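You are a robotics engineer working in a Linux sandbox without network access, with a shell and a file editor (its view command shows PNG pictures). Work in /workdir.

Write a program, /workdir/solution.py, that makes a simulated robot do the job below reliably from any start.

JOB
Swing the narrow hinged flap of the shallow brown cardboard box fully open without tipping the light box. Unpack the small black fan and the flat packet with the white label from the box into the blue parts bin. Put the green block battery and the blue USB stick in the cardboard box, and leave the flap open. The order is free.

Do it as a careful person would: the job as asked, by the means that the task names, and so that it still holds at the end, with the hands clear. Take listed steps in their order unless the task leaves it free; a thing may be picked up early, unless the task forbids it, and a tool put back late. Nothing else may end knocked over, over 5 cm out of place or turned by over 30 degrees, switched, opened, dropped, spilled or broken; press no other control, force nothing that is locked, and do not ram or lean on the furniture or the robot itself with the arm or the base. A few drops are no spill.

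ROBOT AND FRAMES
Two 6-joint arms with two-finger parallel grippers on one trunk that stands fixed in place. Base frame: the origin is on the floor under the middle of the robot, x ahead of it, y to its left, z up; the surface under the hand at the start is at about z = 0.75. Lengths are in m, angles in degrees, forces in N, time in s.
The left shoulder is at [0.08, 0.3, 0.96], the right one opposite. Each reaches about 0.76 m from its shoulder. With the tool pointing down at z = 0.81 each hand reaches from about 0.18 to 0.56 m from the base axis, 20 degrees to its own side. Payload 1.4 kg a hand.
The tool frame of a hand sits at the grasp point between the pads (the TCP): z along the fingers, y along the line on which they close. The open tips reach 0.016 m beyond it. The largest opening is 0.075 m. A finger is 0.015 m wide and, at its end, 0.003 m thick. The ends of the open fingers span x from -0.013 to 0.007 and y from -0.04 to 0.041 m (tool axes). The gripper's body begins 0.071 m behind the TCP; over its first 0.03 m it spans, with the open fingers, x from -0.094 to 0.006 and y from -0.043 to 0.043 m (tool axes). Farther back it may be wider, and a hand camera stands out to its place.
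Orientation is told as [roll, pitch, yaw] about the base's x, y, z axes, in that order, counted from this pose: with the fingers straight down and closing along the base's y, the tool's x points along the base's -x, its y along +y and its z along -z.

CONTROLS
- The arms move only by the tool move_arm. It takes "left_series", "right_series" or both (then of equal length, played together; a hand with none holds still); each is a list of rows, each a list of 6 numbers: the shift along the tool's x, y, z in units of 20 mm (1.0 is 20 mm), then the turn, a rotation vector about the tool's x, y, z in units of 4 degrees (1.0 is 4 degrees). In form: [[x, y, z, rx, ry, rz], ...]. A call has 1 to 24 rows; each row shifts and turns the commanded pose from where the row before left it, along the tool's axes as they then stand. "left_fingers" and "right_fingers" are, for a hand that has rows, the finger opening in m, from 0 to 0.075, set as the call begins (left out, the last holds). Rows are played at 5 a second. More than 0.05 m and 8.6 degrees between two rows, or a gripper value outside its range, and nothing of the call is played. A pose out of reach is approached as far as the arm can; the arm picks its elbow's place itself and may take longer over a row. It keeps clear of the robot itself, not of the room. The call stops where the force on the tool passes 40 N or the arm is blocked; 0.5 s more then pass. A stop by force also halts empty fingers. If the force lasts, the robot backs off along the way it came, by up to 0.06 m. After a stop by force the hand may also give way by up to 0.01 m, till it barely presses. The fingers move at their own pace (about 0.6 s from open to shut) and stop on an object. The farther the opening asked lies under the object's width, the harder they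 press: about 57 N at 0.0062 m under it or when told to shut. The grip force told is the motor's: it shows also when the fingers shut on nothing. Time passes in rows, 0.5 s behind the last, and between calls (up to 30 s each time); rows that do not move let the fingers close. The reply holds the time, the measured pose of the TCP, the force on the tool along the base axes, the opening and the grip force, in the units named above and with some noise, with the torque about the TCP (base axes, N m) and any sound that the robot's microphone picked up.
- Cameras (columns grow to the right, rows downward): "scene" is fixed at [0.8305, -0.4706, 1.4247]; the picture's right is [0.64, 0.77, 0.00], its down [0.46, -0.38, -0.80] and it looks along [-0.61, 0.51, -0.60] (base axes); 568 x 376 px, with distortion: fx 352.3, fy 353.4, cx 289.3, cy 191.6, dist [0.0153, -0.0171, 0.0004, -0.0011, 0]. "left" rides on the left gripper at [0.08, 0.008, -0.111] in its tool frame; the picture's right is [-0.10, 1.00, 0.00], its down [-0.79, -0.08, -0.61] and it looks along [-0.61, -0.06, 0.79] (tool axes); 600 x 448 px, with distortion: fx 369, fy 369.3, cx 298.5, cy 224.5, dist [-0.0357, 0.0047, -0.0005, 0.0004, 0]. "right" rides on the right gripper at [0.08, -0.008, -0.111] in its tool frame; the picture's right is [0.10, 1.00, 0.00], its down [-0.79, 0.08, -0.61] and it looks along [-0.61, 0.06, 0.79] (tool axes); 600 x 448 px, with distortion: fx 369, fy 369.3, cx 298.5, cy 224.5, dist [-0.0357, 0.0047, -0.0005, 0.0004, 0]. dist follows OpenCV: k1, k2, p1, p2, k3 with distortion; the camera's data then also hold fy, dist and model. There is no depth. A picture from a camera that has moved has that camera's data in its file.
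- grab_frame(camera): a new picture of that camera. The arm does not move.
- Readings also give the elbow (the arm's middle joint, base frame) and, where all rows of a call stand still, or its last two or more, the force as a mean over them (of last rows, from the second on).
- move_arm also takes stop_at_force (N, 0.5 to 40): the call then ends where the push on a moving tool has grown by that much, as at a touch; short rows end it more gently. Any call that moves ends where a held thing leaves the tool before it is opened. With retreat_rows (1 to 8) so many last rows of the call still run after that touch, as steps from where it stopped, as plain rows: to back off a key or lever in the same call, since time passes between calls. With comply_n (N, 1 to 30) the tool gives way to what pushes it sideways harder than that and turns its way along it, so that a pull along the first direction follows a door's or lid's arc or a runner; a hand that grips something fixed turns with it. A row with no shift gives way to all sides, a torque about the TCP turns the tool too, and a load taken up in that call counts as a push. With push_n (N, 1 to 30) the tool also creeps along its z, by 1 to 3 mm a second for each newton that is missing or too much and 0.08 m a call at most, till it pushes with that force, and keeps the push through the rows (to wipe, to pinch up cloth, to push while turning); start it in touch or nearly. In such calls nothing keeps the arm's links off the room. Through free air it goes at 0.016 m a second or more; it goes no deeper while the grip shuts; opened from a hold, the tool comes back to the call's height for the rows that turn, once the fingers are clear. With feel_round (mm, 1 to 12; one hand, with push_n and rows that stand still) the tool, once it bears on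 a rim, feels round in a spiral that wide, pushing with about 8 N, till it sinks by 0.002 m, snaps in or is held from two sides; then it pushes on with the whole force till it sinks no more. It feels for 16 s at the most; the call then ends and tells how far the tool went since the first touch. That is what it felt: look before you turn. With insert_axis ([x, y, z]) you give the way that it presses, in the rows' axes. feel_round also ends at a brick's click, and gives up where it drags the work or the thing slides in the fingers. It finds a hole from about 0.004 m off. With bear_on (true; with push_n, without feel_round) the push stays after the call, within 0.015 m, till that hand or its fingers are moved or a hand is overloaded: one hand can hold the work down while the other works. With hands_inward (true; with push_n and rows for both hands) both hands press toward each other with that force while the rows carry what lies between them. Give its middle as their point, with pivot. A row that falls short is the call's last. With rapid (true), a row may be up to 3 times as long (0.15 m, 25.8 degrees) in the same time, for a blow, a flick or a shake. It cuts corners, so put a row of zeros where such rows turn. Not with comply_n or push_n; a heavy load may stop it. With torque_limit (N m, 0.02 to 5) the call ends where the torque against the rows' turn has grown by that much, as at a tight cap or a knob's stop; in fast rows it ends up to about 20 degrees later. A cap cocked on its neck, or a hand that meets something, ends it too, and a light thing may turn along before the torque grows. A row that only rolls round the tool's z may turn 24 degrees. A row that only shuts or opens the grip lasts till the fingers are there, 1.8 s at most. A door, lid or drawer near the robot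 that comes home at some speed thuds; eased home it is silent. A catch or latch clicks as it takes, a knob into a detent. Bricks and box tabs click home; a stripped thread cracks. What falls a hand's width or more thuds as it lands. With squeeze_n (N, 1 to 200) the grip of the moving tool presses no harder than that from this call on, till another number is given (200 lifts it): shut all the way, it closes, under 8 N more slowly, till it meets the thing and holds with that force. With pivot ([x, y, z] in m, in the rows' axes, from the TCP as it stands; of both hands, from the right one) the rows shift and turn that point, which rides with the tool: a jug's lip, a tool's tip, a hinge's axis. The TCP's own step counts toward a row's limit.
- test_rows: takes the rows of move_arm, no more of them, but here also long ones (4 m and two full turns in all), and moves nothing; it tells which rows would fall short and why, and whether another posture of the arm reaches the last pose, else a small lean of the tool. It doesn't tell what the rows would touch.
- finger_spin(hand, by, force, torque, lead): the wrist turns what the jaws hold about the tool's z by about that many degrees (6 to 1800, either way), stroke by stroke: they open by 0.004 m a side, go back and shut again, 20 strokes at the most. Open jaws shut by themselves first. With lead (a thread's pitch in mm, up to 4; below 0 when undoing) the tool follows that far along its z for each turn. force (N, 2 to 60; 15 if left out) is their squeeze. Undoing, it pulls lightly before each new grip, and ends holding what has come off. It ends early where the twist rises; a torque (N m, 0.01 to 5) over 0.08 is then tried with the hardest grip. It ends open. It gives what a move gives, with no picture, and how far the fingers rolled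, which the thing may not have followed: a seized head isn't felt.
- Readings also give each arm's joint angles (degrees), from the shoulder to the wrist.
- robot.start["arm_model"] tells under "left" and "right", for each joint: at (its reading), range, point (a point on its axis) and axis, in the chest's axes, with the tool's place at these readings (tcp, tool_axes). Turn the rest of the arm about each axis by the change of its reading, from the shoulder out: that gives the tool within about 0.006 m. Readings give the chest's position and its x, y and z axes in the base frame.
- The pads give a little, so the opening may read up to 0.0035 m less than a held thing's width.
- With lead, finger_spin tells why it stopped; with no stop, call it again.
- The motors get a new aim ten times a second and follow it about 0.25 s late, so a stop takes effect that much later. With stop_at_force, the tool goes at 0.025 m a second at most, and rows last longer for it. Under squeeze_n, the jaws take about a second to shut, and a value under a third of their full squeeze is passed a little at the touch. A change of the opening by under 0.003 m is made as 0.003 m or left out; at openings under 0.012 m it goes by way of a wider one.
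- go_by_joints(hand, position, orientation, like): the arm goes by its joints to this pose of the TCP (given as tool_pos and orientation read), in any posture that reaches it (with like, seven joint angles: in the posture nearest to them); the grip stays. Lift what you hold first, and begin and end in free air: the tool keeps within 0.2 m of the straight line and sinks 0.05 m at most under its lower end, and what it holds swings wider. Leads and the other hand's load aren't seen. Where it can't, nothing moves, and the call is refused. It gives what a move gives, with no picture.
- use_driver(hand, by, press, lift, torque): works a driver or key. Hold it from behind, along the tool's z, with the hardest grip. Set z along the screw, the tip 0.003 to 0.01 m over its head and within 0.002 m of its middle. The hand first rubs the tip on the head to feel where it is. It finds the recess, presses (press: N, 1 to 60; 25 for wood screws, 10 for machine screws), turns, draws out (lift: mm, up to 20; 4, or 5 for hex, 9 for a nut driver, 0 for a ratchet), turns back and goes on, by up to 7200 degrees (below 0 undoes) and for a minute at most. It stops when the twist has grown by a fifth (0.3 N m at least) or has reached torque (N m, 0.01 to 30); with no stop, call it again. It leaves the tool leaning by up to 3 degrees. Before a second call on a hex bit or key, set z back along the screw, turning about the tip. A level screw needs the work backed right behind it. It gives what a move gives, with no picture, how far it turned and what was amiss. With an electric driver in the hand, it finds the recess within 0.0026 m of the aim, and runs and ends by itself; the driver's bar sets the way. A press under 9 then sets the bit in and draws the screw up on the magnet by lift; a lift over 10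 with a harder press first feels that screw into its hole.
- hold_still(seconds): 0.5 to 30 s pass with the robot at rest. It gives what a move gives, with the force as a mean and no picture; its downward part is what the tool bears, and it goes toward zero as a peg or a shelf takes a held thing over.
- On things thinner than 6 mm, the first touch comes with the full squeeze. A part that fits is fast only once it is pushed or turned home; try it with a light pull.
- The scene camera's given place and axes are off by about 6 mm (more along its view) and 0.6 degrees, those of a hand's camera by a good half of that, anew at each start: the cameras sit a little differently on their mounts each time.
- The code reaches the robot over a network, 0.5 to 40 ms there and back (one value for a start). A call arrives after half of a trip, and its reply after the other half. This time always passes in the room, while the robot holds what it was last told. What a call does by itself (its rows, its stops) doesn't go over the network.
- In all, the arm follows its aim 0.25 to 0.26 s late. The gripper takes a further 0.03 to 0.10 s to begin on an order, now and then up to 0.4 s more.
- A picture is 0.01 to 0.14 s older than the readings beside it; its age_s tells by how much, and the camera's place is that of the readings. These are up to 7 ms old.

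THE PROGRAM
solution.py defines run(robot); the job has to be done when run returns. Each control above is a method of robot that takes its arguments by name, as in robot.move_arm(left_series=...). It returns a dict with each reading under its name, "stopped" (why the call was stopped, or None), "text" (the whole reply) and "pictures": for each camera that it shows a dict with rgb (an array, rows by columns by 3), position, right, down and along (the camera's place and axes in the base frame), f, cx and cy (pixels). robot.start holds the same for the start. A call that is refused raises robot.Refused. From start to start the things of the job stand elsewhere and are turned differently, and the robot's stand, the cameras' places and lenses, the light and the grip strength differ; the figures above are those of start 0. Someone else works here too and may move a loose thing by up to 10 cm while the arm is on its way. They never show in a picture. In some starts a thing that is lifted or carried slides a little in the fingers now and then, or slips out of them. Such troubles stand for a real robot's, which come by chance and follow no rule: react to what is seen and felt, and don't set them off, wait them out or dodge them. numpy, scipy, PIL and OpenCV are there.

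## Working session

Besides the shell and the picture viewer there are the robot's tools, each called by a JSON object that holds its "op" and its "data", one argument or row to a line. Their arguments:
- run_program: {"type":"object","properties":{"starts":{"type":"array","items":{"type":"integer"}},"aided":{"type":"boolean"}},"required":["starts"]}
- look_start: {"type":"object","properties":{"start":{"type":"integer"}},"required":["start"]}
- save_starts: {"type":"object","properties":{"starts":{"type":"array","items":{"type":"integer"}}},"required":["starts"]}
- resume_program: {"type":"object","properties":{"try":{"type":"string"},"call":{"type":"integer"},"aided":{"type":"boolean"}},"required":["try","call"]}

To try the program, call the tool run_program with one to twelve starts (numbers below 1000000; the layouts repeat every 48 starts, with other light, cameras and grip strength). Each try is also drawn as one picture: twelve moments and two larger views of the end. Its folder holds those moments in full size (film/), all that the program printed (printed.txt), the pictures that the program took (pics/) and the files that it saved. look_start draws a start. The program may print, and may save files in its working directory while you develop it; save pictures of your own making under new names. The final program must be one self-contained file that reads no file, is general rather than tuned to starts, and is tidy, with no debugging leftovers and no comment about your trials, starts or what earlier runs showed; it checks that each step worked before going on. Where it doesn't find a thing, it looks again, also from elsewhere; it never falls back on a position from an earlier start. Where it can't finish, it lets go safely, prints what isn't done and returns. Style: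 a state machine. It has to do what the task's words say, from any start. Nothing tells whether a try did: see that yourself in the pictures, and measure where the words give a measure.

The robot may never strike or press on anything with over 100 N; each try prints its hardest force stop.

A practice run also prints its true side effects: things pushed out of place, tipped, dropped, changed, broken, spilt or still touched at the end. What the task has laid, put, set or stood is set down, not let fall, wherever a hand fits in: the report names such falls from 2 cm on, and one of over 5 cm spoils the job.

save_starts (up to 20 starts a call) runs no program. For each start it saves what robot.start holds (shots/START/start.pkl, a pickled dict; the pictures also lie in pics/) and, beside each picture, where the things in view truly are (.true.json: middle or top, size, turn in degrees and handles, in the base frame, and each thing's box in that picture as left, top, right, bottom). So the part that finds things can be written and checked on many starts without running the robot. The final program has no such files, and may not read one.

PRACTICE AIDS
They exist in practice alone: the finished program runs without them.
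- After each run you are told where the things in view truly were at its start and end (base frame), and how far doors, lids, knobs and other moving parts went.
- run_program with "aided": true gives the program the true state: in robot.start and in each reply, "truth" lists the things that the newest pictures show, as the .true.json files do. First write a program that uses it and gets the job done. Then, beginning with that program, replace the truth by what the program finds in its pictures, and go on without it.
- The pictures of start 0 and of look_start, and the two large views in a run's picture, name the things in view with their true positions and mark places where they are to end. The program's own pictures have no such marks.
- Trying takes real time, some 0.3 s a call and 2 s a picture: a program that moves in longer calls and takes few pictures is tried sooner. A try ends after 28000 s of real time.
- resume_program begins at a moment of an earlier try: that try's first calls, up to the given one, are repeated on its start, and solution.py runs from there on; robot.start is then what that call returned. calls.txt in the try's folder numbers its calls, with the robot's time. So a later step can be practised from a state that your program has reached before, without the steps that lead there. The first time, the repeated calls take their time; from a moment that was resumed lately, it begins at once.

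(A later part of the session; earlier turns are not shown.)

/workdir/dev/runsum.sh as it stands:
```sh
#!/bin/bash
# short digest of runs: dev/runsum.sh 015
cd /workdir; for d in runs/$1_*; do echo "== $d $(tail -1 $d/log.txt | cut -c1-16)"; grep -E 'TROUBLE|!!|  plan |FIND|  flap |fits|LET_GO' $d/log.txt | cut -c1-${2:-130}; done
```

{"op": "run_program", "data": {
  "starts": [8,14,15,16,17,18],
  "aided": true
}}

```text
start 8: the program ran to its end; ended at 411 s after 159 calls; force stops 0; side effects: none; picture: runs/018_start8/film.png
truly, at the start (base frame, m): mailer flap middle [0.48, -0.233, 0.784], turned to 190.0 degrees (shut 190.0, open 0.0); spare case fan middle [0.456, -0.217, 0.766], turned -88.0 degrees; blue parts bin middle [0.326, 0.178, 0.812], turned 165.0 degrees; screw packet middle [0.465, -0.155, 0.76], turned 0.0 degrees; block battery middle [0.305, -0.04, 0.774], turned -116.0 degrees; open mailer box top [0.465, -0.175, 0.754], turned -90.0 degrees; usb stick middle [0.462, -0.033, 0.754], turned 153.0 degrees; open desktop computer middle [0.407, -0.448, 0.919], turned -161.0 degrees; usb plug middle [0.494, -0.333, 0.754], turned -155.0 degrees; open mailer box middle [0.465, -0.175, 0.765], turned -88.0 degrees; cross screwdriver middle [0.535, 0.245, 0.765], turned -86.0 degrees; hard drive middle [0.27, -0.458, 1.009], turned -161.0 degrees; usb lead middle [0.58, -0.188, 0.768]; hard drive middle [0.592, 0.405, 0.76], turned -89.0 degrees; grey network lead middle [0.618, -0.246, 0.755]; grey network lead middle [0.641, -0.258, 0.756]
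truly, at the end (base frame, m): mailer flap middle [0.48, -0.273, 0.77], turned to 0.3 degrees (shut 190.0, open 0.0); spare case fan middle [0.345, 0.071, 0.766], turned -104.0 degrees; blue parts bin middle [0.358, 0.133, 0.812], turned 166.0 degrees; screw packet middle [0.339, 0.179, 0.76], turned -104.0 degrees; block battery middle [0.479, -0.177, 0.778], turned -58.0 degrees; open mailer box top [0.463, -0.175, 0.754], turned -90.0 degrees; usb stick middle [0.419, -0.171, 0.758], turned 91.0 degrees; hard drive middle [0.27, -0.458, 1.009], turned -161.0 degrees; open desktop computer middle [0.407, -0.448, 0.919], turned -161.0 degrees; open mailer box middle [0.463, -0.175, 0.765], turned -88.0 degrees; usb plug middle [0.465, -0.362, 0.757], turned -178.0 degrees; usb lead middle [0.575, -0.237, 0.762]; grey network lead middle [0.618, -0.246, 0.755]; cross screwdriver middle [0.535, 0.245, 0.765], turned -86.0 degrees; hard drive middle [0.592, 0.405, 0.76], turned -89.0 degrees; grey network lead middle [0.641, -0.258, 0.756]
truly, parts that move: mailer flap turns from 190 (shut) to 0 (open) degrees: 190 at the start, -0 to 190 on the way, 0.3 at the end; dock erase button slides from 0 (shut) to 2 (open) mm: -0 at the start, -0 to -0 on the way, -0 at the end; dock clone button slides from 0 (shut) to 2 (open) mm: -0 at the start, -0 to -0 on the way, -0 at the end; dock test button slides from 0 (shut) to 2 (open) mm: -0 at the start, -0 to -0 on the way, -0 at the end
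done

start 14: the program ran to its end; ended at 441 s after 181 calls; force stops 0; side effects: none; picture: runs/018_start14/film.png
truly, at the start (base frame, m): mailer flap middle [0.21, -0.469, 0.784], turned to 190.0 degrees (shut 190.0, open 0.0); spare case fan middle [0.204, -0.441, 0.766], turned -133.0 degrees; blue parts bin middle [0.39, -0.099, 0.812], turned 40.0 degrees; screw packet middle [0.255, -0.403, 0.76], turned -45.0 degrees; block battery middle [0.312, -0.24, 0.774], turned -167.0 degrees; open mailer box top [0.24, -0.417, 0.754], turned -135.0 degrees; usb stick middle [0.339, -0.304, 0.754], turned -142.0 degrees; cable tie middle [0.283, -0.684, 0.752], turned -67.0 degrees; grey network lead middle [0.322, -0.686, 0.755]; monitor power cord middle [0.283, -0.805, 0.764]; grey network lead middle [0.3, -0.634, 0.757]; grey network lead middle [0.306, -0.6, 0.756]; grey network lead middle [0.298, -0.576, 0.755]; computer power cord middle [0.407, -0.687, 0.772]; usb plug middle [0.15, -0.549, 0.754], turned 160.0 degrees; video lead middle [0.028, -0.782, 0.794]
truly, at the end (base frame, m): mailer flap middle [0.206, -0.488, 0.771], turned to 2.6 degrees (shut 190.0, open 0.0); spare case fan middle [0.43, -0.148, 0.766], turned -50.0 degrees; blue parts bin middle [0.39, -0.099, 0.812], turned 40.0 degrees; screw packet middle [0.36, -0.061, 0.76], turned -51.0 degrees; block battery middle [0.313, -0.469, 0.778], turned 126.0 degrees; open mailer box top [0.278, -0.42, 0.754], turned -147.0 degrees; usb stick middle [0.264, -0.369, 0.758], turned 96.0 degrees; open mailer box middle [0.278, -0.42, 0.765], turned -145.0 degrees; usb lead middle [0.283, -0.543, 0.761]; grey network lead middle [0.298, -0.576, 0.755];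 grey network lead middle [0.306, -0.6, 0.756]; far usb plug middle [0.444, -0.467, 0.754], turned 34.0 degrees; usb plug middle [0.117, -0.551, 0.758], turned 145.0 degrees; grey network lead middle [0.3, -0.634, 0.757]; memory module middle [0.439, -0.325, 0.752], turned -43.0 degrees; open desktop computer middle [0.006, -0.569, 0.919], turned 154.0 degrees
truly, parts that move: mailer flap turns from 190 (shut) to 0 (open) degrees: 190 at the start, 0 to 190 on the way, 2.6 at the end; dock erase button slides from 0 (shut) to 2 (open) mm: -0 at the start, -0 to -0 on the way, -0 at the end; dock test button slides from 0 (shut) to 2 (open) mm: -0 at the start, -0 to -0 on the way, -0 at the end; dock clone button slides from 0 (shut) to 2 (open) mm: -0 at the start, -0 to -0 on the way, -0 at the end
done

start 15: the program ran to its end; ended at 518 s after 198 calls; force stops 0; side effects: none; picture: runs/018_start15/film.png
truly, at the start (base frame, m): mailer flap middle [0.53, -0.233, 0.784], turned to 190.0 degrees (shut 190.0, open 0.0); spare case fan middle [0.506, -0.217, 0.766], turned -88.0 degrees; blue parts bin middle [0.362, 0.205, 0.812], turned 178.0 degrees; screw packet middle [0.515, -0.155, 0.76], turned 0.0 degrees; block battery middle [0.443, -0.021, 0.774], turned 50.0 degrees; open mailer box top [0.515, -0.175, 0.754], turned -90.0 degrees; usb stick middle [0.392, 0.024, 0.754], turned 174.0 degrees; open desktop computer middle [0.457, -0.448, 0.919], turned -161.0 degrees; usb plug middle [0.544, -0.333, 0.754], turned -155.0 degrees; open mailer box middle [0.515, -0.175, 0.765], turned -88.0 degrees; hard drive middle [0.32, -0.458, 1.009], turned -161.0 degrees; memory module middle [0.418, -0.482, 1.001],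 turned -161.0 degrees; cross screwdriver middle [0.585, 0.245, 0.765], turned -86.0 degrees; usb lead middle [0.63, -0.188, 0.768]; hard drive middle [0.642, 0.405, 0.76], turned -89.0 degrees; keyboard and mouse receiver middle [0.631, -0.411, 1.039], turned -161.0 degrees
truly, at the end (base frame, m): mailer flap middle [0.534, -0.274, 0.77], turned to 0.5 degrees (shut 190.0, open 0.0); spare case fan middle [0.373, 0.248, 0.766], turned 164.0 degrees; blue parts bin middle [0.362, 0.205, 0.812], turned 178.0 degrees; screw packet middle [0.361, 0.126, 0.76], turned 179.0 degrees; block battery middle [0.518, -0.178, 0.778], turned 3.0 degrees; open mailer box top [0.517, -0.176, 0.754], turned -90.0 degrees; usb stick middle [0.456, -0.185, 0.758], turned -87.0 degrees; hard drive middle [0.32, -0.458, 1.009], turned -161.0 degrees; memory module middle [0.418, -0.482, 1.001], turned -161.0 degrees; open desktop computer middle [0.457, -0.448, 0.919], turned -161.0 degrees; open mailer box middle [0.517, -0.176, 0.765], turned -88.0 degrees; usb plug middle [0.514, -0.361, 0.757], turned -179.0 degrees; keyboard and mouse receiver middle [0.631, -0.411, 1.039], turned -161.0 degrees; usb lead middle [0.626, -0.237, 0.762]; cross screwdriver middle [0.585, 0.245, 0.765], turned -86.0 degrees; grey network lead middle [0.668, -0.246, 0.755]
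truly, parts that move: mailer flap turns from 190 (shut) to 0 (open) degrees: 190 at the start, 0.1 to 190 on the way, 0.5 at the end; disc tray slides from 0 (shut) to 90 (open) mm: 0 at the start, 0 to 0 on the way, 0 at the end; dock erase button slides from 0 (shut) to 2 (open) mm: -0 at the start, -0 to -0 on the way, -0 at the end; dock clone button slides from 0 (shut) to 2 (open) mm: -0 at the start, -0 to -0 on the way, -0 at the end; dock test button slides from 0 (shut) to 2 (open) mm: -0 at the start, -0 to -0 on the way, -0 at the end
fan: the left hand was stopped: stopped in row 7 (left hand): the held thing left the tool; the commanded pose is now the measured one
fan: no hand can take it where it lies
done

start 16: the program ran to its end; ended at 544 s after 204 calls; force stops 0; side effects: none; picture: runs/018_start16/film.png
truly, at the start (base frame, m): mailer flap middle [0.58, -0.183, 0.784], turned to 190.0 degrees (shut 190.0, open 0.0); spare case fan middle [0.556, -0.167, 0.766], turned -88.0 degrees; blue parts bin middle [0.471, 0.319, 0.812], turned -174.0 degrees; screw packet middle [0.565, -0.105, 0.76], turned 0.0 degrees; block battery middle [0.395, 0.019, 0.774], turned -3.0 degrees; open mailer box top [0.565, -0.125, 0.754], turned -90.0 degrees; usb stick middle [0.556, 0.091, 0.754], turned -160.0 degrees; open desktop computer middle [0.507, -0.398, 0.919], turned -161.0 degrees; hard drive middle [0.37, -0.408, 1.009], turned -161.0 degrees; usb plug middle [0.594, -0.283, 0.754], turned -155.0 degrees; open mailer box middle [0.565, -0.125, 0.765], turned -88.0 degrees; usb lead middle [0.68, -0.138, 0.768]; cross screwdriver middle [0.635, 0.295, 0.765], turned -86.0 degrees; grey network lead middle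 [0.718, -0.196, 0.755]; video lead middle [0.672, -0.533, 0.794]; grey network lead middle [0.741, -0.208, 0.756]
truly, at the end (base frame, m): mailer flap middle [0.583, -0.224, 0.771], turned to 1.8 degrees (shut 190.0, open 0.0); spare case fan middle [0.477, 0.255, 0.766], turned 94.0 degrees; blue parts bin middle [0.471, 0.319, 0.812], turned -174.0 degrees; screw packet middle [0.469, 0.362, 0.76], turned -85.0 degrees; block battery middle [0.506, -0.132, 0.778], turned 63.0 degrees; open mailer box top [0.565, -0.126, 0.754], turned -90.0 degrees; usb stick middle [0.561, -0.108, 0.758], turned 122.0 degrees; hard drive middle [0.37, -0.408, 1.009], turned -161.0 degrees; memory module middle [0.468, -0.432, 1.001], turned -161.0 degrees; open desktop computer middle [0.507, -0.398, 0.919], turned -161.0 degrees; usb plug middle [0.564, -0.31, 0.757], turned 178.0 degrees; open mailer box middle [0.565, -0.126, 0.765], turned -88.0 degrees; usb lead middle [0.675, -0.186, 0.762]; cross screwdriver middle [0.635, 0.295, 0.765], turned -86.0 degrees
truly, parts that move: mailer flap turns from 190 (shut) to 0 (open) degrees: 190 at the start, -0 to 190 on the way, 1.8 at the end; dock erase button slides from 0 (shut) to 2 (open) mm: -0 at the start, -0 to -0 on the way, -0 at the end; dock test button slides from 0 (shut) to 2 (open) mm: -0 at the start, -0 to -0 on the way, -0 at the end; dock clone button slides from 0 (shut) to 2 (open) mm: -0 at the start, -0 to -0 on the way, -0 at the end
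done

start 17: the program ran to its end; ended at 505 s after 197 calls; force stops 0; side effects: none; picture: runs/018_start17/film.png
truly, at the start (base frame, m): mailer flap middle [0.53, -0.233, 0.784], turned to 190.0 degrees (shut 190.0, open 0.0); spare case fan middle [0.506, -0.217, 0.766], turned -88.0 degrees; blue parts bin middle [0.43, 0.264, 0.812], turned 160.0 degrees; screw packet middle [0.515, -0.155, 0.76], turned 0.0 degrees; block battery middle [0.485, 0.028, 0.774], turned 41.0 degrees; open mailer box top [0.515, -0.175, 0.754], turned -90.0 degrees; usb stick middle [0.51, -0.029, 0.754], turned 22.0 degrees; open desktop computer middle [0.457, -0.448, 0.919], turned -161.0 degrees; usb plug middle [0.544, -0.333, 0.754], turned -155.0 degrees; open mailer box middle [0.515, -0.175, 0.765], turned -88.0 degrees; cross screwdriver middle [0.585, 0.245, 0.765], turned -86.0 degrees; usb lead middle [0.63, -0.188, 0.768]; hard drive middle [0.642, 0.405, 0.76], turned -89.0 degrees; keyboard and mouse receiver middle [0.631, -0.411, 1.039], turned -161.0 degrees; grey network lead middle [0.668, -0.246, 0.755]; grey network lead middle [0.691, -0.258, 0.756]
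truly, at the end (base frame, m): mailer flap middle [0.532, -0.273, 0.77], turned to 0.3 degrees (shut 190.0, open 0.0); spare case fan middle [0.409, 0.208, 0.766], turned -111.0 degrees; blue parts bin middle [0.43, 0.264, 0.812], turned 160.0 degrees; screw packet middle [0.451, 0.32, 0.76], turned 70.0 degrees; block battery middle [0.557, -0.175, 0.778], turned 2.0 degrees; open mailer box top [0.515, -0.175, 0.754], turned -90.0 degrees; usb stick middle [0.476, -0.178, 0.758], turned 2.0 degrees; open desktop computer middle [0.457, -0.448, 0.919], turned -161.0 degrees; open mailer box middle [0.515, -0.175, 0.765], turned -88.0 degrees; usb plug middle [0.514, -0.362, 0.757], turned -178.0 degrees; keyboard and mouse receiver middle [0.631, -0.411, 1.039], turned -161.0 degrees; usb lead middle [0.625, -0.237, 0.762]; cross screwdriver middle [0.585, 0.245, 0.765], turned -86.0 degrees; grey network lead middle [0.668, -0.246, 0.755]; hard drive middle [0.642, 0.405, 0.76], turned -89.0 degrees; grey network lead middle [0.691, -0.258, 0.756]
truly, parts that move: mailer flap turns from 190 (shut) to 0 (open) degrees: 190 at the start, 0.2 to 190 on the way, 0.3 at the end; dock erase button slides from 0 (shut) to 2 (open) mm: -0 at the start, -0 to -0 on the way, -0 at the end; dock clone button slides from 0 (shut) to 2 (open) mm: -0 at the start, -0 to -0 on the way, -0 at the end; dock test button slides from 0 (shut) to 2 (open) mm: -0 at the start, -0 to -0 on the way, -0 at the end
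done

start 18: the program ran to its end; ended at 517 s after 197 calls; force stops 0; side effects: none; picture: runs/018_start18/film.png
truly, at the start (base frame, m): mailer flap middle [0.48, -0.183, 0.784], turned to 190.0 degrees (shut 190.0, open 0.0); spare case fan middle [0.456, -0.167, 0.766], turned -88.0 degrees; blue parts bin middle [0.357, 0.226, 0.812], turned 16.0 degrees; screw packet middle [0.465, -0.105, 0.76], turned 0.0 degrees; block battery middle [0.406, 0.019, 0.774], turned -59.0 degrees; open mailer box top [0.465, -0.125, 0.754], turned -90.0 degrees; usb stick middle [0.327, 0.017, 0.754], turned -159.0 degrees; cross screwdriver middle [0.535, 0.295, 0.765], turned -86.0 degrees; open desktop computer middle [0.407, -0.398, 0.919], turned -161.0 degrees; dock test button middle [0.659, 0.32, 0.777], slid to -0.0 (shut 0.0, open 0.002); dock erase button middle [0.659, 0.275, 0.777], slid to -0.0 (shut 0.0, open 0.002); dock clone button middle [0.659, 0.365, 0.777], slid to -0.0 (shut 0.0, open 0.002); hard drive middle [0.592, 0.455, 0.76], turned -89.0 degrees; usb plug middle [0.494, -0.283, 0.754], turned -155.0 degrees; drive dock middle [0.705, 0.32, 0.782], turned -90.0 degrees; memory module middle [0.54, 0.081, 0.752], turned 2.0 degrees
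truly, at the end (base frame, m): mailer flap middle [0.482, -0.223, 0.77], turned to 0.9 degrees (shut 190.0, open 0.0); spare case fan middle [0.359, 0.196, 0.766], turned -168.0 degrees; blue parts bin middle [0.357, 0.226, 0.812], turned 16.0 degrees; screw packet middle [0.339, 0.283, 0.76], turned -164.0 degrees; block battery middle [0.496, -0.126, 0.778], turned -88.0 degrees; open mailer box top [0.465, -0.125, 0.754], turned -90.0 degrees; usb stick middle [0.42, -0.135, 0.758], turned -88.0 degrees; open desktop computer middle [0.407, -0.398, 0.919], turned -161.0 degrees; disc tray middle [0.254, -0.411, 0.844], slid to 0.0 (shut 0.0, open 0.09); usb plug middle [0.463, -0.31, 0.758], turned 180.0 degrees; open mailer box middle [0.465, -0.125, 0.765], turned -88.0 degrees; usb lead middle [0.575, -0.187, 0.762]; cross screwdriver middle [0.535, 0.295, 0.765], turned -86.0 degrees; grey network lead middle [0.618, -0.196, 0.755]; hard drive middle [0.592, 0.455, 0.76], turned -89.0 degrees; grey network lead middle [0.641, -0.208, 0.756]
truly, parts that move: mailer flap turns from 190 (shut) to 0 (open) degrees: 190 at the start, 0.7 to 190 on the way, 0.9 at the end; dock test button slides from 0 (shut) to 2 (open) mm: -0 at the start, -0 to -0 on the way, -0 at the end; dock erase button slides from 0 (shut) to 2 (open) mm: -0 at the start, -0 to -0 on the way, -0 at the end; dock clone button slides from 0 (shut) to 2 (open) mm: -0 at the start, -0 to -0 on the way, -0 at the end; disc tray slides from 0 (shut) to 90 (open) mm: 0 at the start, 0 to 0 on the way, 0 at the end
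battery: the right hand was stopped: stopped in row 9 (right hand): the held thing left the tool; the commanded pose is now the measured one
done
```

```bash
cd /workdir; dev/runsum.sh 018 170 | head -120; tail -qn1 runs/018_*/log.txt
```

```text
== runs/018_start14  441/864 #181 pe
 176/401 #71   fits dir  85    1 1 11 1 89#8       888411 111 12599
 176/401 #71   fits dir  51  121221431311121 112332222223321   2231
 176/403 #71   flap 198
 211/467 #86   fits dir  83     1 11 2149992  11  688621   11 11799
 211/467 #86   fits dir  51 132241 9411 223                  1 1331
 211/469 #86   flap 193
 211/470 #86   plan right -> bin cost 1.0 lean 0 roll -63 open 75 cpu 1.5
 262/575 #108   plan right -> bin cost 5.3 lean 10 roll 25 open 58 cpu 2.5
 326/678 #131   plan right -> box cost 1.5 lean 0 roll 84 open 52 cpu 2.1
 374/756 #153   plan right -> box cost 4.7 lean 10 roll -36 open 44 cpu 1.0
== runs/018_start15  518/905 #198 pe
 166/329 #59   fits dir  83     11     25381   1 2562            27
 166/329 #59   fits dir  50 1 12111897 1 21   1 12333222 22     1 1
 166/330 #59   flap 203
 166/330 #59 FIND fan bin
 184/356 #66   plan right -> bin cost 1.7 lean 11 roll -78 open 75 cpu 1.1
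 229/438 #87   plan left -> bin cost 2.6 lean 0 roll -44 open 75 cpu 2.3
 281/528 #103    !! stopped in row 7 (left hand): the held thing left the tool; the commanded pose is now the measured one {'heard': 'thud'}
 281/528 #103 TROUBLE the left hand was stopped: stopped in row 7 (left hand): the held thing left the tool; the commanded pose is now the measured one
 286/533 #106 FIND fan fan
 298/564 #110 TROUBLE no hand can take it where it lies
 298/564 #110 TROUBLE no hand can take it where it lies
 307/573 #111   plan right -> bin cost 2.4 lean 0 roll 102 open 75 cpu 2.4
 367/670 #134 FIND packet packet
 374/682 #137   plan right -> box cost 1.0 lean 0 roll -12 open 44 cpu 1.0
 424/767 #160   plan right -> box cost 3.0 lean 0 roll 46 open 44 cpu 1.3
 443/801 #167   plan right -> box cost 10.7 lean 4 roll 39 open 31 cpu 3.1
== runs/018_start16  544/971 #204 pe
 170/368 #61   fits dir  85 11 112111 117995      15521111111221 47
 170/368 #61   fits dir  57 112 1 2198411 23 11 111111  1   111 243
 170/369 #61   flap 198
 170/373 #61   plan right -> None cost 1.2 lean 0 roll -78 open 75 cpu 2.9
 225/467 #84   plan left -> bin cost 1.0 lean 0 roll 2 open 75 cpu 1.5
 287/591 #107   plan right -> None cost 2.4 lean 0 roll 103 open 75 cpu 3.8
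 341/668 #129   plan left -> bin cost 2.5 lean 10 roll -51 open 71 cpu 2.4
 403/773 #151   plan right -> box cost 1.0 lean 0 roll 41 open 44 cpu 0.8
 454/858 #174   plan left -> box cost 8.0 lean 30 roll -41 open 44 cpu 2.0
== runs/018_start17  505/935 #197 pe
 156/352 #59   fits dir  83     11 12  3799      375           1  6
 156/352 #59   fits dir  50 112 322994 331111  1233322232 11 1 1133
 156/354 #59   flap 203
 156/357 #59   plan right -> None cost 1.0 lean 0 roll -73 open 75 cpu 2.4
 207/443 #80   plan left -> bin cost 1.0 lean 0 roll -71 open 75 cpu 1.5
 261/558 #102   plan right -> None cost 2.4 lean 0 roll 104 open 75 cpu 3.7
 314/638 #123   plan left -> bin cost 2.5 lean 10 roll 95 open 71 cpu 2.6
 378/741 #146   plan right -> box cost 1.7 lean 4 roll 88 open 52 cpu 1.0
 435/841 #170   plan right -> box cost 3.5 lean 10 roll 11 open 44 cpu 1.3
== runs/018_start18  517/917 #197 pe
 162/334 #61   fits dir  81 111111 1 114898  1 1 455 1       11  47
 162/334 #61   fits dir  53   24112996 233    11 111111111    1  13
 162/336 #61   flap 203
 162/339 #61   plan right -> bin cost 1.7 lean 11 roll -73 open 75 cpu 2.7
 221/457 #83 FIND fan fan
 230/477 #86   plan right -> None cost 3.0 lean 10 roll -67 open 75 cpu 6.1
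 288/574 #107   plan left -> bin cost 2.4 lean 0 roll -31 open 75 cpu 4.5
 350/675 #129   plan right -> box cost 1.0 lean 0 roll 93 open 44 cpu 1.2
 385/731 #141    !! stopped in row 9 (right hand): the held thing left the tool; the commanded pose is now the measured one {'heard': 'thud'}
 385/731 #141 TROUBLE the right hand was stopped: stopped in row 9 (right hand): the held thing left the tool; the commanded pose is now the measured one
 390/736 #144 FIND battery battery
 397/750 #148   plan right -> box cost 1.9 lean 0 roll -33 open 52 cpu 1.4
 451/835 #170   plan right -> box cost 2.7 lean 0 roll 24 open 44 cpu 1.9
== runs/018_start8  411/805 #159 pe
 165/372 #60   fits dir  82     11 1   4896      5762     1      47
 165/372 #60   fits dir  50 11  323984134 111   233222332 1   1  43
 165/375 #60   flap 198
 165/376 #60   plan right -> bin cost 1.0 lean 0 roll -74 open 75 cpu 1.4
 219/483 #82   plan right -> bin cost 3.6 lean 0 roll -68 open 75 cpu 2.8
 280/595 #104 FIND packet packet
 289/606 #107   plan right -> box cost 1.9 lean 4 roll 66 open 52 cpu 2.0
 340/695 #130   plan right -> box cost 6.9 lean 10 roll 52 open 44 cpu 1.0
 441/864 #181 peak MB 764 cpu 120
 518/905 #198 peak MB 841 cpu 162
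 544/971 #204 peak MB 690 cpu 162
 505/935 #197 peak MB 829 cpu 158
 517/917 #197 peak MB 826 cpu 161
 411/805 #159 peak MB 709 cpu 121
```

```bash
cd /workdir; wc -l src/*.py; cat src/h_job.py
```

```text
  185 src/a_geometry.py
   87 src/b_view.py
  220 src/c_calibration.py
  230 src/d_finding.py
  152 src/e_hands.py
  150 src/f_bench.py
  296 src/g_planning.py
  481 src/h_job.py
 1801 total
# ---------------------------------------------------------------- the job

SQUEEZE = 30            # N, on an item
WALL_SQUEEZE = 15       # N, on the box's wall
ATTEMPTS = 5            # failures allowed for each part of the job
MOST_STATES = 150       # the job ends after so many steps, whatever happens
RELAY = 8.0             # the cost of handing an item over by way of the bench


class Job:
    """The state machine: each state is a method that returns the next one."""

    def __init__(self, robot):
        self.robot = robot
        self.left, self.right = Hand(robot, "left"), Hand(robot, "right")
        self.bench = Bench()
        self.random = np.random.default_rng(0)
        self.tones = {"scene": [], "left": [], "right": []}
        self.scene_pose = None
        self.first_box = None           # where the box stood before the hands touched it
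        self.surveyed = False
        self.failures = dict.fromkeys(["survey", "flap", *ITEMS], 0)
        self.relays = dict.fromkeys(ITEMS, 0)
        self.dropped = set()            # items that fell, and have not been set down since
        self.task = "survey"
        self.grasp = self.goal = self.release = None
        self.shifts = self.inspections = 0

    def run(self):
        state = self.survey
        for _ in range(MOST_STATES):
            try:
                state = state()
            except (Trouble, self.robot.Refused) as trouble:
                print(f"{self.task}: {trouble}")
                self.failures[self.task] += 1
                state = self.recover if self.failures[self.task] < 2 * ATTEMPTS else None
            if state is None:
                break
        self.leave()

    # ------------------------------------------------------------ looking

    def toned(self, view):
        """Give a view the bench's colour, as its camera has seen it so far."""
        tones, wood = self.tones[view.camera], woody(view) & view.usable
        if wood.mean() > 0.03:
            tones.append(np.median(view.log[wood], 0))
        view.bench = np.median(tones or [np.log([190, 155, 115])], 0).astype(np.float32)
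        return view

    def overview(self):
        view = View(self.robot.grab_frame(camera="scene")["pictures"]["scene"], "scene")
        view.position, view.axes = self.scene_pose or view.told
        for hand in (self.left, self.right):
            for block in hand.blocks(hand.now, margin=0):
                view.usable &= ~view.silhouette(block.corners())
        return self.toned(view)

    def look(self, hand):
        return self.toned(hand.picture())

    def look_at(self, point, hand=None, **wishes):
        """A picture of a point by this hand, or by the nearest that can; None if there is no such view."""
        for hand in [hand] if hand else sorted((self.left, self.right), key=lambda one: norm(one.base - point)):
            other = self.other(hand)
            angles = plan_view(hand, point, self.bench.obstacles() + other.blocks(other.rest()), self.random, **wishes)
            if angles is not None:
                self.park(other)
                self.travel(hand, angles)
                return self.look(hand)
        return None

    def watch(self, *but):
        """A picture by the scene camera, in which to notice whether something has been moved meanwhile."""
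        view = self.overview()
        for name in sorted(set(self.bench.things) - set(but)):
            self.bench.notice_move(name, [view])
        return view

    def find(self, name):
        """Look for a thing where it was, where the scene camera sees it, and then all over the bench."""
        bench = self.bench
        view = name in bench.things and self.look_at(bench.things[name].centre)
        if view and bench.locate(name, [view]):
            return
        bench.lose(name)
        for hand in (self.left, self.right):
            self.park(hand)
        places = [bench.lost[name]] if name in bench.lost else []
        places.append(bench.search(name, [self.overview()], None)[0].centre)
        places += [bench.things[other].centre for other in WALLS if other in bench.things]
        places += list(combinations([0.33, 0.5], [-0.35, -0.17, 0.0, 0.17, 0.35], [TABLE]))
        for place in places:
            view = self.look_at(place)
            if view and bench.locate(name, [view], doubt=-0.1):
                return
        raise Trouble(f"the {name} is nowhere to be seen")

    # ------------------------------------------------------------ moving

    def other(self, hand):
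        return self.left if hand is self.right else self.right

    def move(self, hand, path, step=0.04, **options):
        stopped = hand.follow(path, step, **options)
        if stopped:
            raise Trouble(f"the {hand.name} hand was stopped: {stopped}")

    def travel(self, hand, angles):
        if np.abs(angles - hand.now).max() > rad(1):
            other = self.other(hand)
            path, gaps = plan_route(hand, angles, self.bench.obstacles() + other.blocks(other.now), self.random)
            self.move(hand, path, np.clip(gaps + 0.005, 0.012, 0.04))
            if hand.miss(angles) > 0.025:
                raise Trouble(f"the {hand.name} hand was held up on its way")
        hand.anchor()

    def park(self, hand):
        if np.abs(hand.rest() - hand.now).max() > rad(8):
            self.travel(hand, hand.rest())

    def rise(self, hand, height):
        """Straight up to this height."""
        position, axes = hand.pose(hand.now)
        if position[2] < height:
            way = np.linspace(position, [*position[:2], height], 8)[1:]
            path = hand.leaning(way, np.array([axes] * len(way)))
            hand.follow(path[hand.slack(path) > 0], 0.015)

    def lower(self, hand, path):
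        """The last steps down to a hold. The arm is soft, so what is in the way holds it up: tells by how much."""
        hand.anchor()
        self.move(hand, path[LOW:0:-1], 0.008)
        if hand.above(path[1]) < 0.009:
            self.move(hand, path[:1], 0.003)
        return hand.above(path[0])

    def press(self, hand, angles):
        """If the hand hangs a little above these angles, go down again by as much."""
        if 0.002 < hand.above(angles) < 0.009:
            hand.anchor()
            self.move(hand, [angles], 0.003)

    def let_go(self, hand):
        """Set the held item down right below the hand."""
        position, axes = hand.pose(hand.now)
        drop = (position + hand.held.corners() @ axes.T)[:, 2].min() - TABLE
        for way in np.linspace(position, position - drop * UP, int(drop / 0.02) + 2)[1:]:
            angles = hand.leaning(way, axes)
            if hand.slack(angles) < 0 or hand.follow([angles], 0.005) or hand.above(angles) > 0.009:
                break
        hand.fingers(min(OPEN, hand.width + 0.012))
        hand.held = None
        self.rise(hand, position[2])

    # ------------------------------------------------------------ states

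    def survey(self):
        """Find the box in the scene picture, and take the hands out of the way."""
        bench = self.bench
        self.rise(self.left, 0.95)
        views = [self.overview()]
        if self.failures["survey"]:
            across = self.left.pose(self.left.rest())[0] * [1.4, -0.25, 0] + TABLE * UP
            views += filter(None, [self.look(self.right), self.look_at(across, self.left, distance=0.45)])
        box, score = max((bench.search_box(view) for view in views), key=lambda fit: fit[1])
        if score < 0.2:
            raise Trouble("the box is not to be seen")
        bench.things["box"] = box
        bench.mark_backdrop()
        self.right.heading = box.yaw + rad(8)       # alongside the computer
        bench.locate("bin", views[:1], doubt=0.1)
        for hand in (self.left, self.right):
            self.park(hand)
        view = self.overview()
        for name in ("bin", "battery", "stick"):
            bench.locate(name, [view], anywhere=True, doubt=0.1)
        return self.calibrate

    def calibrate(self):
        """Look over the bench from many postures, and learn from that where the hands truly are."""
        bench, hands = self.bench, (self.right, self.left)
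        box = bench.things["box"]
        between = box.world([0, 0.19, -0.015])
        bin_, battery, stick = (bench.things[name].centre if name in bench.things else between
                                for name in ("bin", "battery", "stick"))
        sights = ([box.centre, between, box.centre, battery, bin_, stick, box.centre, box.centre],
                  [bin_, between, bin_, stick, bin_, battery, between])
        views = []
        for hand, points in zip(hands, sights):
            for point in points:
                unlike = [view.angles for view in views if view.camera == hand.name]
                distance = 0.36 if point is bin_ else 0.31
                out = (point - hand.base) * [1, 1, 0]
                point = point - out * max(0, 1 - 0.52 / norm(out))
                views += filter(None, [self.look_at(point, hand, distance=distance, unlike=unlike)])
            self.park(hand)
        scene = self.overview()
        for hand in hands:
            hand.mount = hand.told_mount
            seat_camera(hand, [view for view in views if view.camera == hand.name])
        if not Calibration(hands, [scene] + views).run(box):
            raise Trouble("too few points agree between the pictures")
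        self.scene_pose = scene.position, scene.axes
        box, score = find_box([view for view in views if view.camera == "right"], box.centre)
        if score < SURE["box"]:
            raise Trouble("the box is not where the scene picture showed it")
        moved = norm(box.centre - bench.things["box"].centre) > 0.04
        bench.things["box"] = self.first_box = box
        if not moved:
            bench.mark_backdrop()
        for name in ("bin", "packet", "battery", "stick"):
            if not bench.locate(name, views, anywhere=True):
                bench.lose(name)
        bench.locate_covered_fan([view for view in views if view.camera == "right"])
        for view in views:
            bench.note_clutter(view)
        self.surveyed = True
        return self.choose

    def undone(self):
        return (["flap"] if self.bench.flap_shut() else []) + [name for name in ITEMS if not self.bench.stowed(name)]

    def open_tasks(self):
        """What is still worth trying. An item that fell into its container is taken up and set down, too."""
        tasks = sorted(self.dropped) + self.undone()
        return [task for task in tasks if self.failures[task] < ATTEMPTS and not (task == "fan" and self.bench.flap_shut())]

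    def choose(self):
        """Take up the first open task, the flap before all; one that has failed twice lets the others go ahead."""
        tasks = self.open_tasks()
        if not tasks:
            return self.inspect
        self.task = "flap" if "flap" in tasks else min(tasks, key=lambda task: self.failures[task] // 2)
        return self.open_flap if self.task == "flap" else self.approach

    def look_at_flap(self, tilt):
        """A picture of the box from above, tilted by this much to face the hinge."""
        box = self.bench.things["box"]
        return self.look_at(box.world(HINGE / 2), self.right, toward=box.axes @ [0, np.sin(tilt), np.cos(tilt)])

    def see_box(self):
        """A picture from above in which the box has been located."""
        for _ in range(3):
            view = self.look_at_flap(rad(-4))
            if view and self.bench.locate("box", [view]):
                return view
            self.park(self.right)
            self.bench.locate("box", [self.overview()], anywhere=True)
        raise Trouble("the box is not to be seen")

    def open_flap(self):
        """Slip the shut fingertips under the flap's edge, and take it round the hinge to its stop."""
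        bench, hand = self.bench, self.right
        view = self.see_box()
        bench.locate("packet", [view])
        bench.locate_covered_fan([view])
        if self.box_is_cramped():
            return self.shift_box
        path, _ = plan_flap(hand, bench, self.left)
        if path is None:
            raise Trouble("the flap is out of reach")
        hand.fingers(0.0, squeeze_n=SQUEEZE)
        self.travel(hand, path[0])
        if bench.notice_move("box", [self.look(hand), self.overview()]):
            raise Trouble("the box has been moved")
        self.move(hand, path[1:3], 0.015)
        hand.anchor()
        for steps in (path[2:4], path[4:5]):
            self.move(hand, steps, 0.005)
            if hand.miss(steps[-1]) > 0.009:
                raise Trouble("the fingers met something under the flap")
        self.move(hand, path[5:18], 0.007)
        self.press(hand, path[17])
        self.move(hand, path[18:], 0.02)
        bench.flap = FLAP_OPEN
        hand.fingers(OPEN)
        return self.check_flap

    def box_is_cramped(self):
        return self.shifts < 5 and not clear_of_robot(self.bench, [self.bench.things["box"]], 0.004)[0]

    def shift_box(self):
        """The box lies partly under the robot's own beam: take it by its front wall and slide it a little."""
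        bench, hand = self.bench, self.right
        self.shifts += 1
        before, after = plan_shift(hand, bench, self.first_box, self.left)
        hand.fingers(before.opening)
        self.travel(hand, before.path[-1])
        if bench.notice_move("box", [self.look(hand)]):
            raise Trouble("the box has been moved")
        self.move(hand, before.path[:LOW - 1:-1], 0.015)
        if self.lower(hand, before.path) > 0.009:
            raise Trouble("the fingers met something on the way down")
        hand.fingers(0.0, squeeze_n=WALL_SQUEEZE)
        if hand.width > 0.002:
            self.move(hand, after.path[:1], 0.004)
            bench.slide_box(after.item)
        hand.fingers(after.opening)
        self.rise(hand, 0.88)
        hand.fingers(OPEN)
        return self.open_flap if bench.flap_shut() else self.check_flap

    def check_flap(self):
        bench, before = self.bench, self.bench.things["box"]
        views = list(filter(None, [self.see_box(), self.look_at_flap(rad(35))]))
        stayed = norm(bench.things["box"].centre - before.centre) < MOVED
        bench.flap = flap_angle(views, bench.things["box"], 0.75 * stayed)
        if bench.flap_shut():
            raise Trouble(f"it stands at {np.degrees(bench.flap):.0f} degrees")
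        for name in ("fan", "packet"):
            if not bench.stowed(name) and not bench.locate(name, views):
                bench.lose(name)
        return self.shift_box if self.box_is_cramped() else self.choose

    def plan(self):
        """Settle which hand takes the item, how, and whether to its container or to the other hand."""
        name, options = self.task, []
        for goal, extra in ((GOALS[name], 0.0), (None, RELAY * (1 + 2 * self.relays[name]))):
            for hand in (self.right, self.left):
                if min([cost for cost, _, _ in options], default=np.inf) > extra + 2:
                    grasp, cost = plan_transfer(hand, self.bench, name, goal, self.other(hand))
                    options.append((cost + extra, grasp, goal))
        _, self.grasp, self.goal = min(options, key=lambda option: option[0])
        if self.grasp is None or not self.goal and (self.relays[name] >= 3 or self.bench.stowed(name)):
            self.dropped.discard(name)
            raise Trouble("no hand can take it where it lies")

    def correct_grasp(self, doubt):
        """Look at the item and fit the grasp to it; False if it has been moved, or is gone."""
        name, old, bench = self.task, self.grasp, self.bench
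        view = self.look(old.hand)
        if not bench.locate(name, [view], doubt=doubt):
            self.rise(old.hand, 0.93)
            self.find(name)
            return False
        bench.note_clutter(view)
        grasps = plan_grasps(old.hand, bench, name, self.other(old.hand))
        self.grasp = min(grasps, key=lambda new: new.cost + 25 * norm(new.path[0] - old.path[0]), default=old)
        return bool(grasps) and norm(self.grasp.path[0] - old.path[0]) < rad(15) and norm(
            self.grasp.item.centre - old.item.centre) < 0.02

    def approach(self):
        """Bring a hand over the item, looking from above and again from close by."""
        for name in (self.task, GOALS[self.task]):
            if name not in self.bench.things:
                self.find(name)
        for _ in range(4):
            if self.task not in self.open_tasks():
                return self.choose
            for hand in (self.left, self.right):
                self.rise(hand, 0.87)
            self.plan()
            hand = self.grasp.hand
            self.park(self.other(hand))
            hand.fingers(self.grasp.opening)
            self.travel(hand, self.grasp.path[-1])
            self.watch(self.task)
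            if self.correct_grasp(0.0):
                self.move(hand, self.grasp.path[:LOW - 1:-1], 0.02, **{f"{hand.name}_fingers": self.grasp.opening})
                if self.correct_grasp(0.1):
                    return self.pick
        raise Trouble("it does not stay where it was seen")

    def gripping(self, hand):
        return -0.007 < hand.width - np.abs(hand.held.axes[1]) @ hand.held.size < 0.005

    def pick(self):
        grasp, hand = self.grasp, self.grasp.hand
        self.lower(hand, grasp.path)
        self.press(hand, grasp.path[0])
        if hand.above(grasp.path[0]) > 0.007:
            raise Trouble("the fingers met something on the way down")
        hand.fingers(0.0, squeeze_n=SQUEEZE)
        position, axes = hand.pose(hand.now)
        hand.held = replace(grasp.held, centre=axes.T @ (grasp.item.centre - position) * [1, 0, 1])
        if not self.gripping(hand):
            hand.held = None
            hand.fingers(grasp.opening)
            raise Trouble("the fingers missed it")
        del self.bench.things[self.task]
        self.move(hand, grasp.path[1:], 0.015)
        return self.carry

    def plan_place(self):
        """Settle where the held item goes: if its container has no room for this hold, onto the bench."""
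        hand = self.grasp.hand
        if not self.gripping(hand):
            raise Trouble("it slipped out of the fingers")
        for goal in dict.fromkeys([self.goal, None]):
            release = plan_release(hand, self.bench, self.task, self.grasp.item.size, hand.held, goal, self.other(hand))
            if release:
                self.goal, self.release = goal, release
                return
        raise Trouble("there is no room to set it down")

    def carry(self):
        """Bring the item over its place, and make sure of that place."""
        hand, bench = self.grasp.hand, self.bench
        self.plan_place()
        for _ in range(3):
            goal, before = self.goal, dict(bench.things)
            self.travel(hand, self.release.path[-1])
            scene, view = self.watch(), self.look(hand)
            if goal:
                bench.locate(goal, [view, scene])
            bench.note_clutter(view)
            self.plan_place()
            if self.goal == goal and (not goal or norm(bench.things[goal].centre - before[goal].centre) < MOVED):
                break
        return self.place

    def place(self):
        release, hand, name = self.release, self.release.hand, self.task
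        self.travel(hand, release.path[-1])
        self.move(hand, release.path[:LOW - 1:-1], 0.012)
        held_up = self.lower(hand, release.path)
        if not self.gripping(hand):
            raise Trouble("it slipped out of the fingers")
        if held_up > 0.018:
            raise Trouble("it met something on the way down")
        hand.fingers(release.opening)
        hand.held = None
        self.bench.things[name] = release.item
        self.relays[name] += not self.goal
        self.dropped.discard(name)
        self.move(hand, release.path[1:], 0.015)
        hand.fingers(OPEN)
        view = self.look(hand)
        if self.goal:
            self.bench.notice_move(self.goal, [view, self.overview()])
        if not self.bench.locate(name, [view]):
            self.find(name)
        return self.approach

    def recover(self):
        """Get clear after trouble, and go on with what is in the hand, or look again."""
        reply = self.robot.hold_still(seconds=1.0)
        for hand in (self.left, self.right):
            hand.read(reply)
            if hand.held and not self.gripping(hand):
                self.bench.lost[self.task] = np.array([*hand.pose(hand.now)[0][:2], TABLE])
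                self.dropped.add(self.task)
                hand.held = None
            self.rise(hand, 0.93)
            if hand.held:
                if self.failures[self.task] >= ATTEMPTS:
                    self.goal = None
                return self.carry
            if hand.width < OPEN - 0.002:
                hand.fingers(OPEN)
        if not self.surveyed:
            return self.survey if self.failures["survey"] < ATTEMPTS else None
        return self.choose

    def inspect(self):
        """Look into both containers once more, and take up again whatever is amiss."""
        bench = self.bench
        self.inspections += 1
        for container in WALLS:
            view = container in bench.things and self.look_at(bench.things[container].centre)
            for name in [container] + [name for name in ITEMS if GOALS[name] == container]:
                if view and not bench.locate(name, [view]) and name in ITEMS:
                    bench.lose(name)
        return self.choose if self.open_tasks() and self.inspections < 4 else None

    def leave(self):
        for hand in (self.left, self.right):
            try:
                if hand.held:
                    self.let_go(hand)
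                self.park(hand)
            except (Trouble, self.robot.Refused) as trouble:
                print(f"the {hand.name} hand stays where it is: {trouble}")
        undone = self.undone()
        print("not done: " + ", ".join(undone) if undone else "done")


def run(robot):
    Job(robot).run()
```

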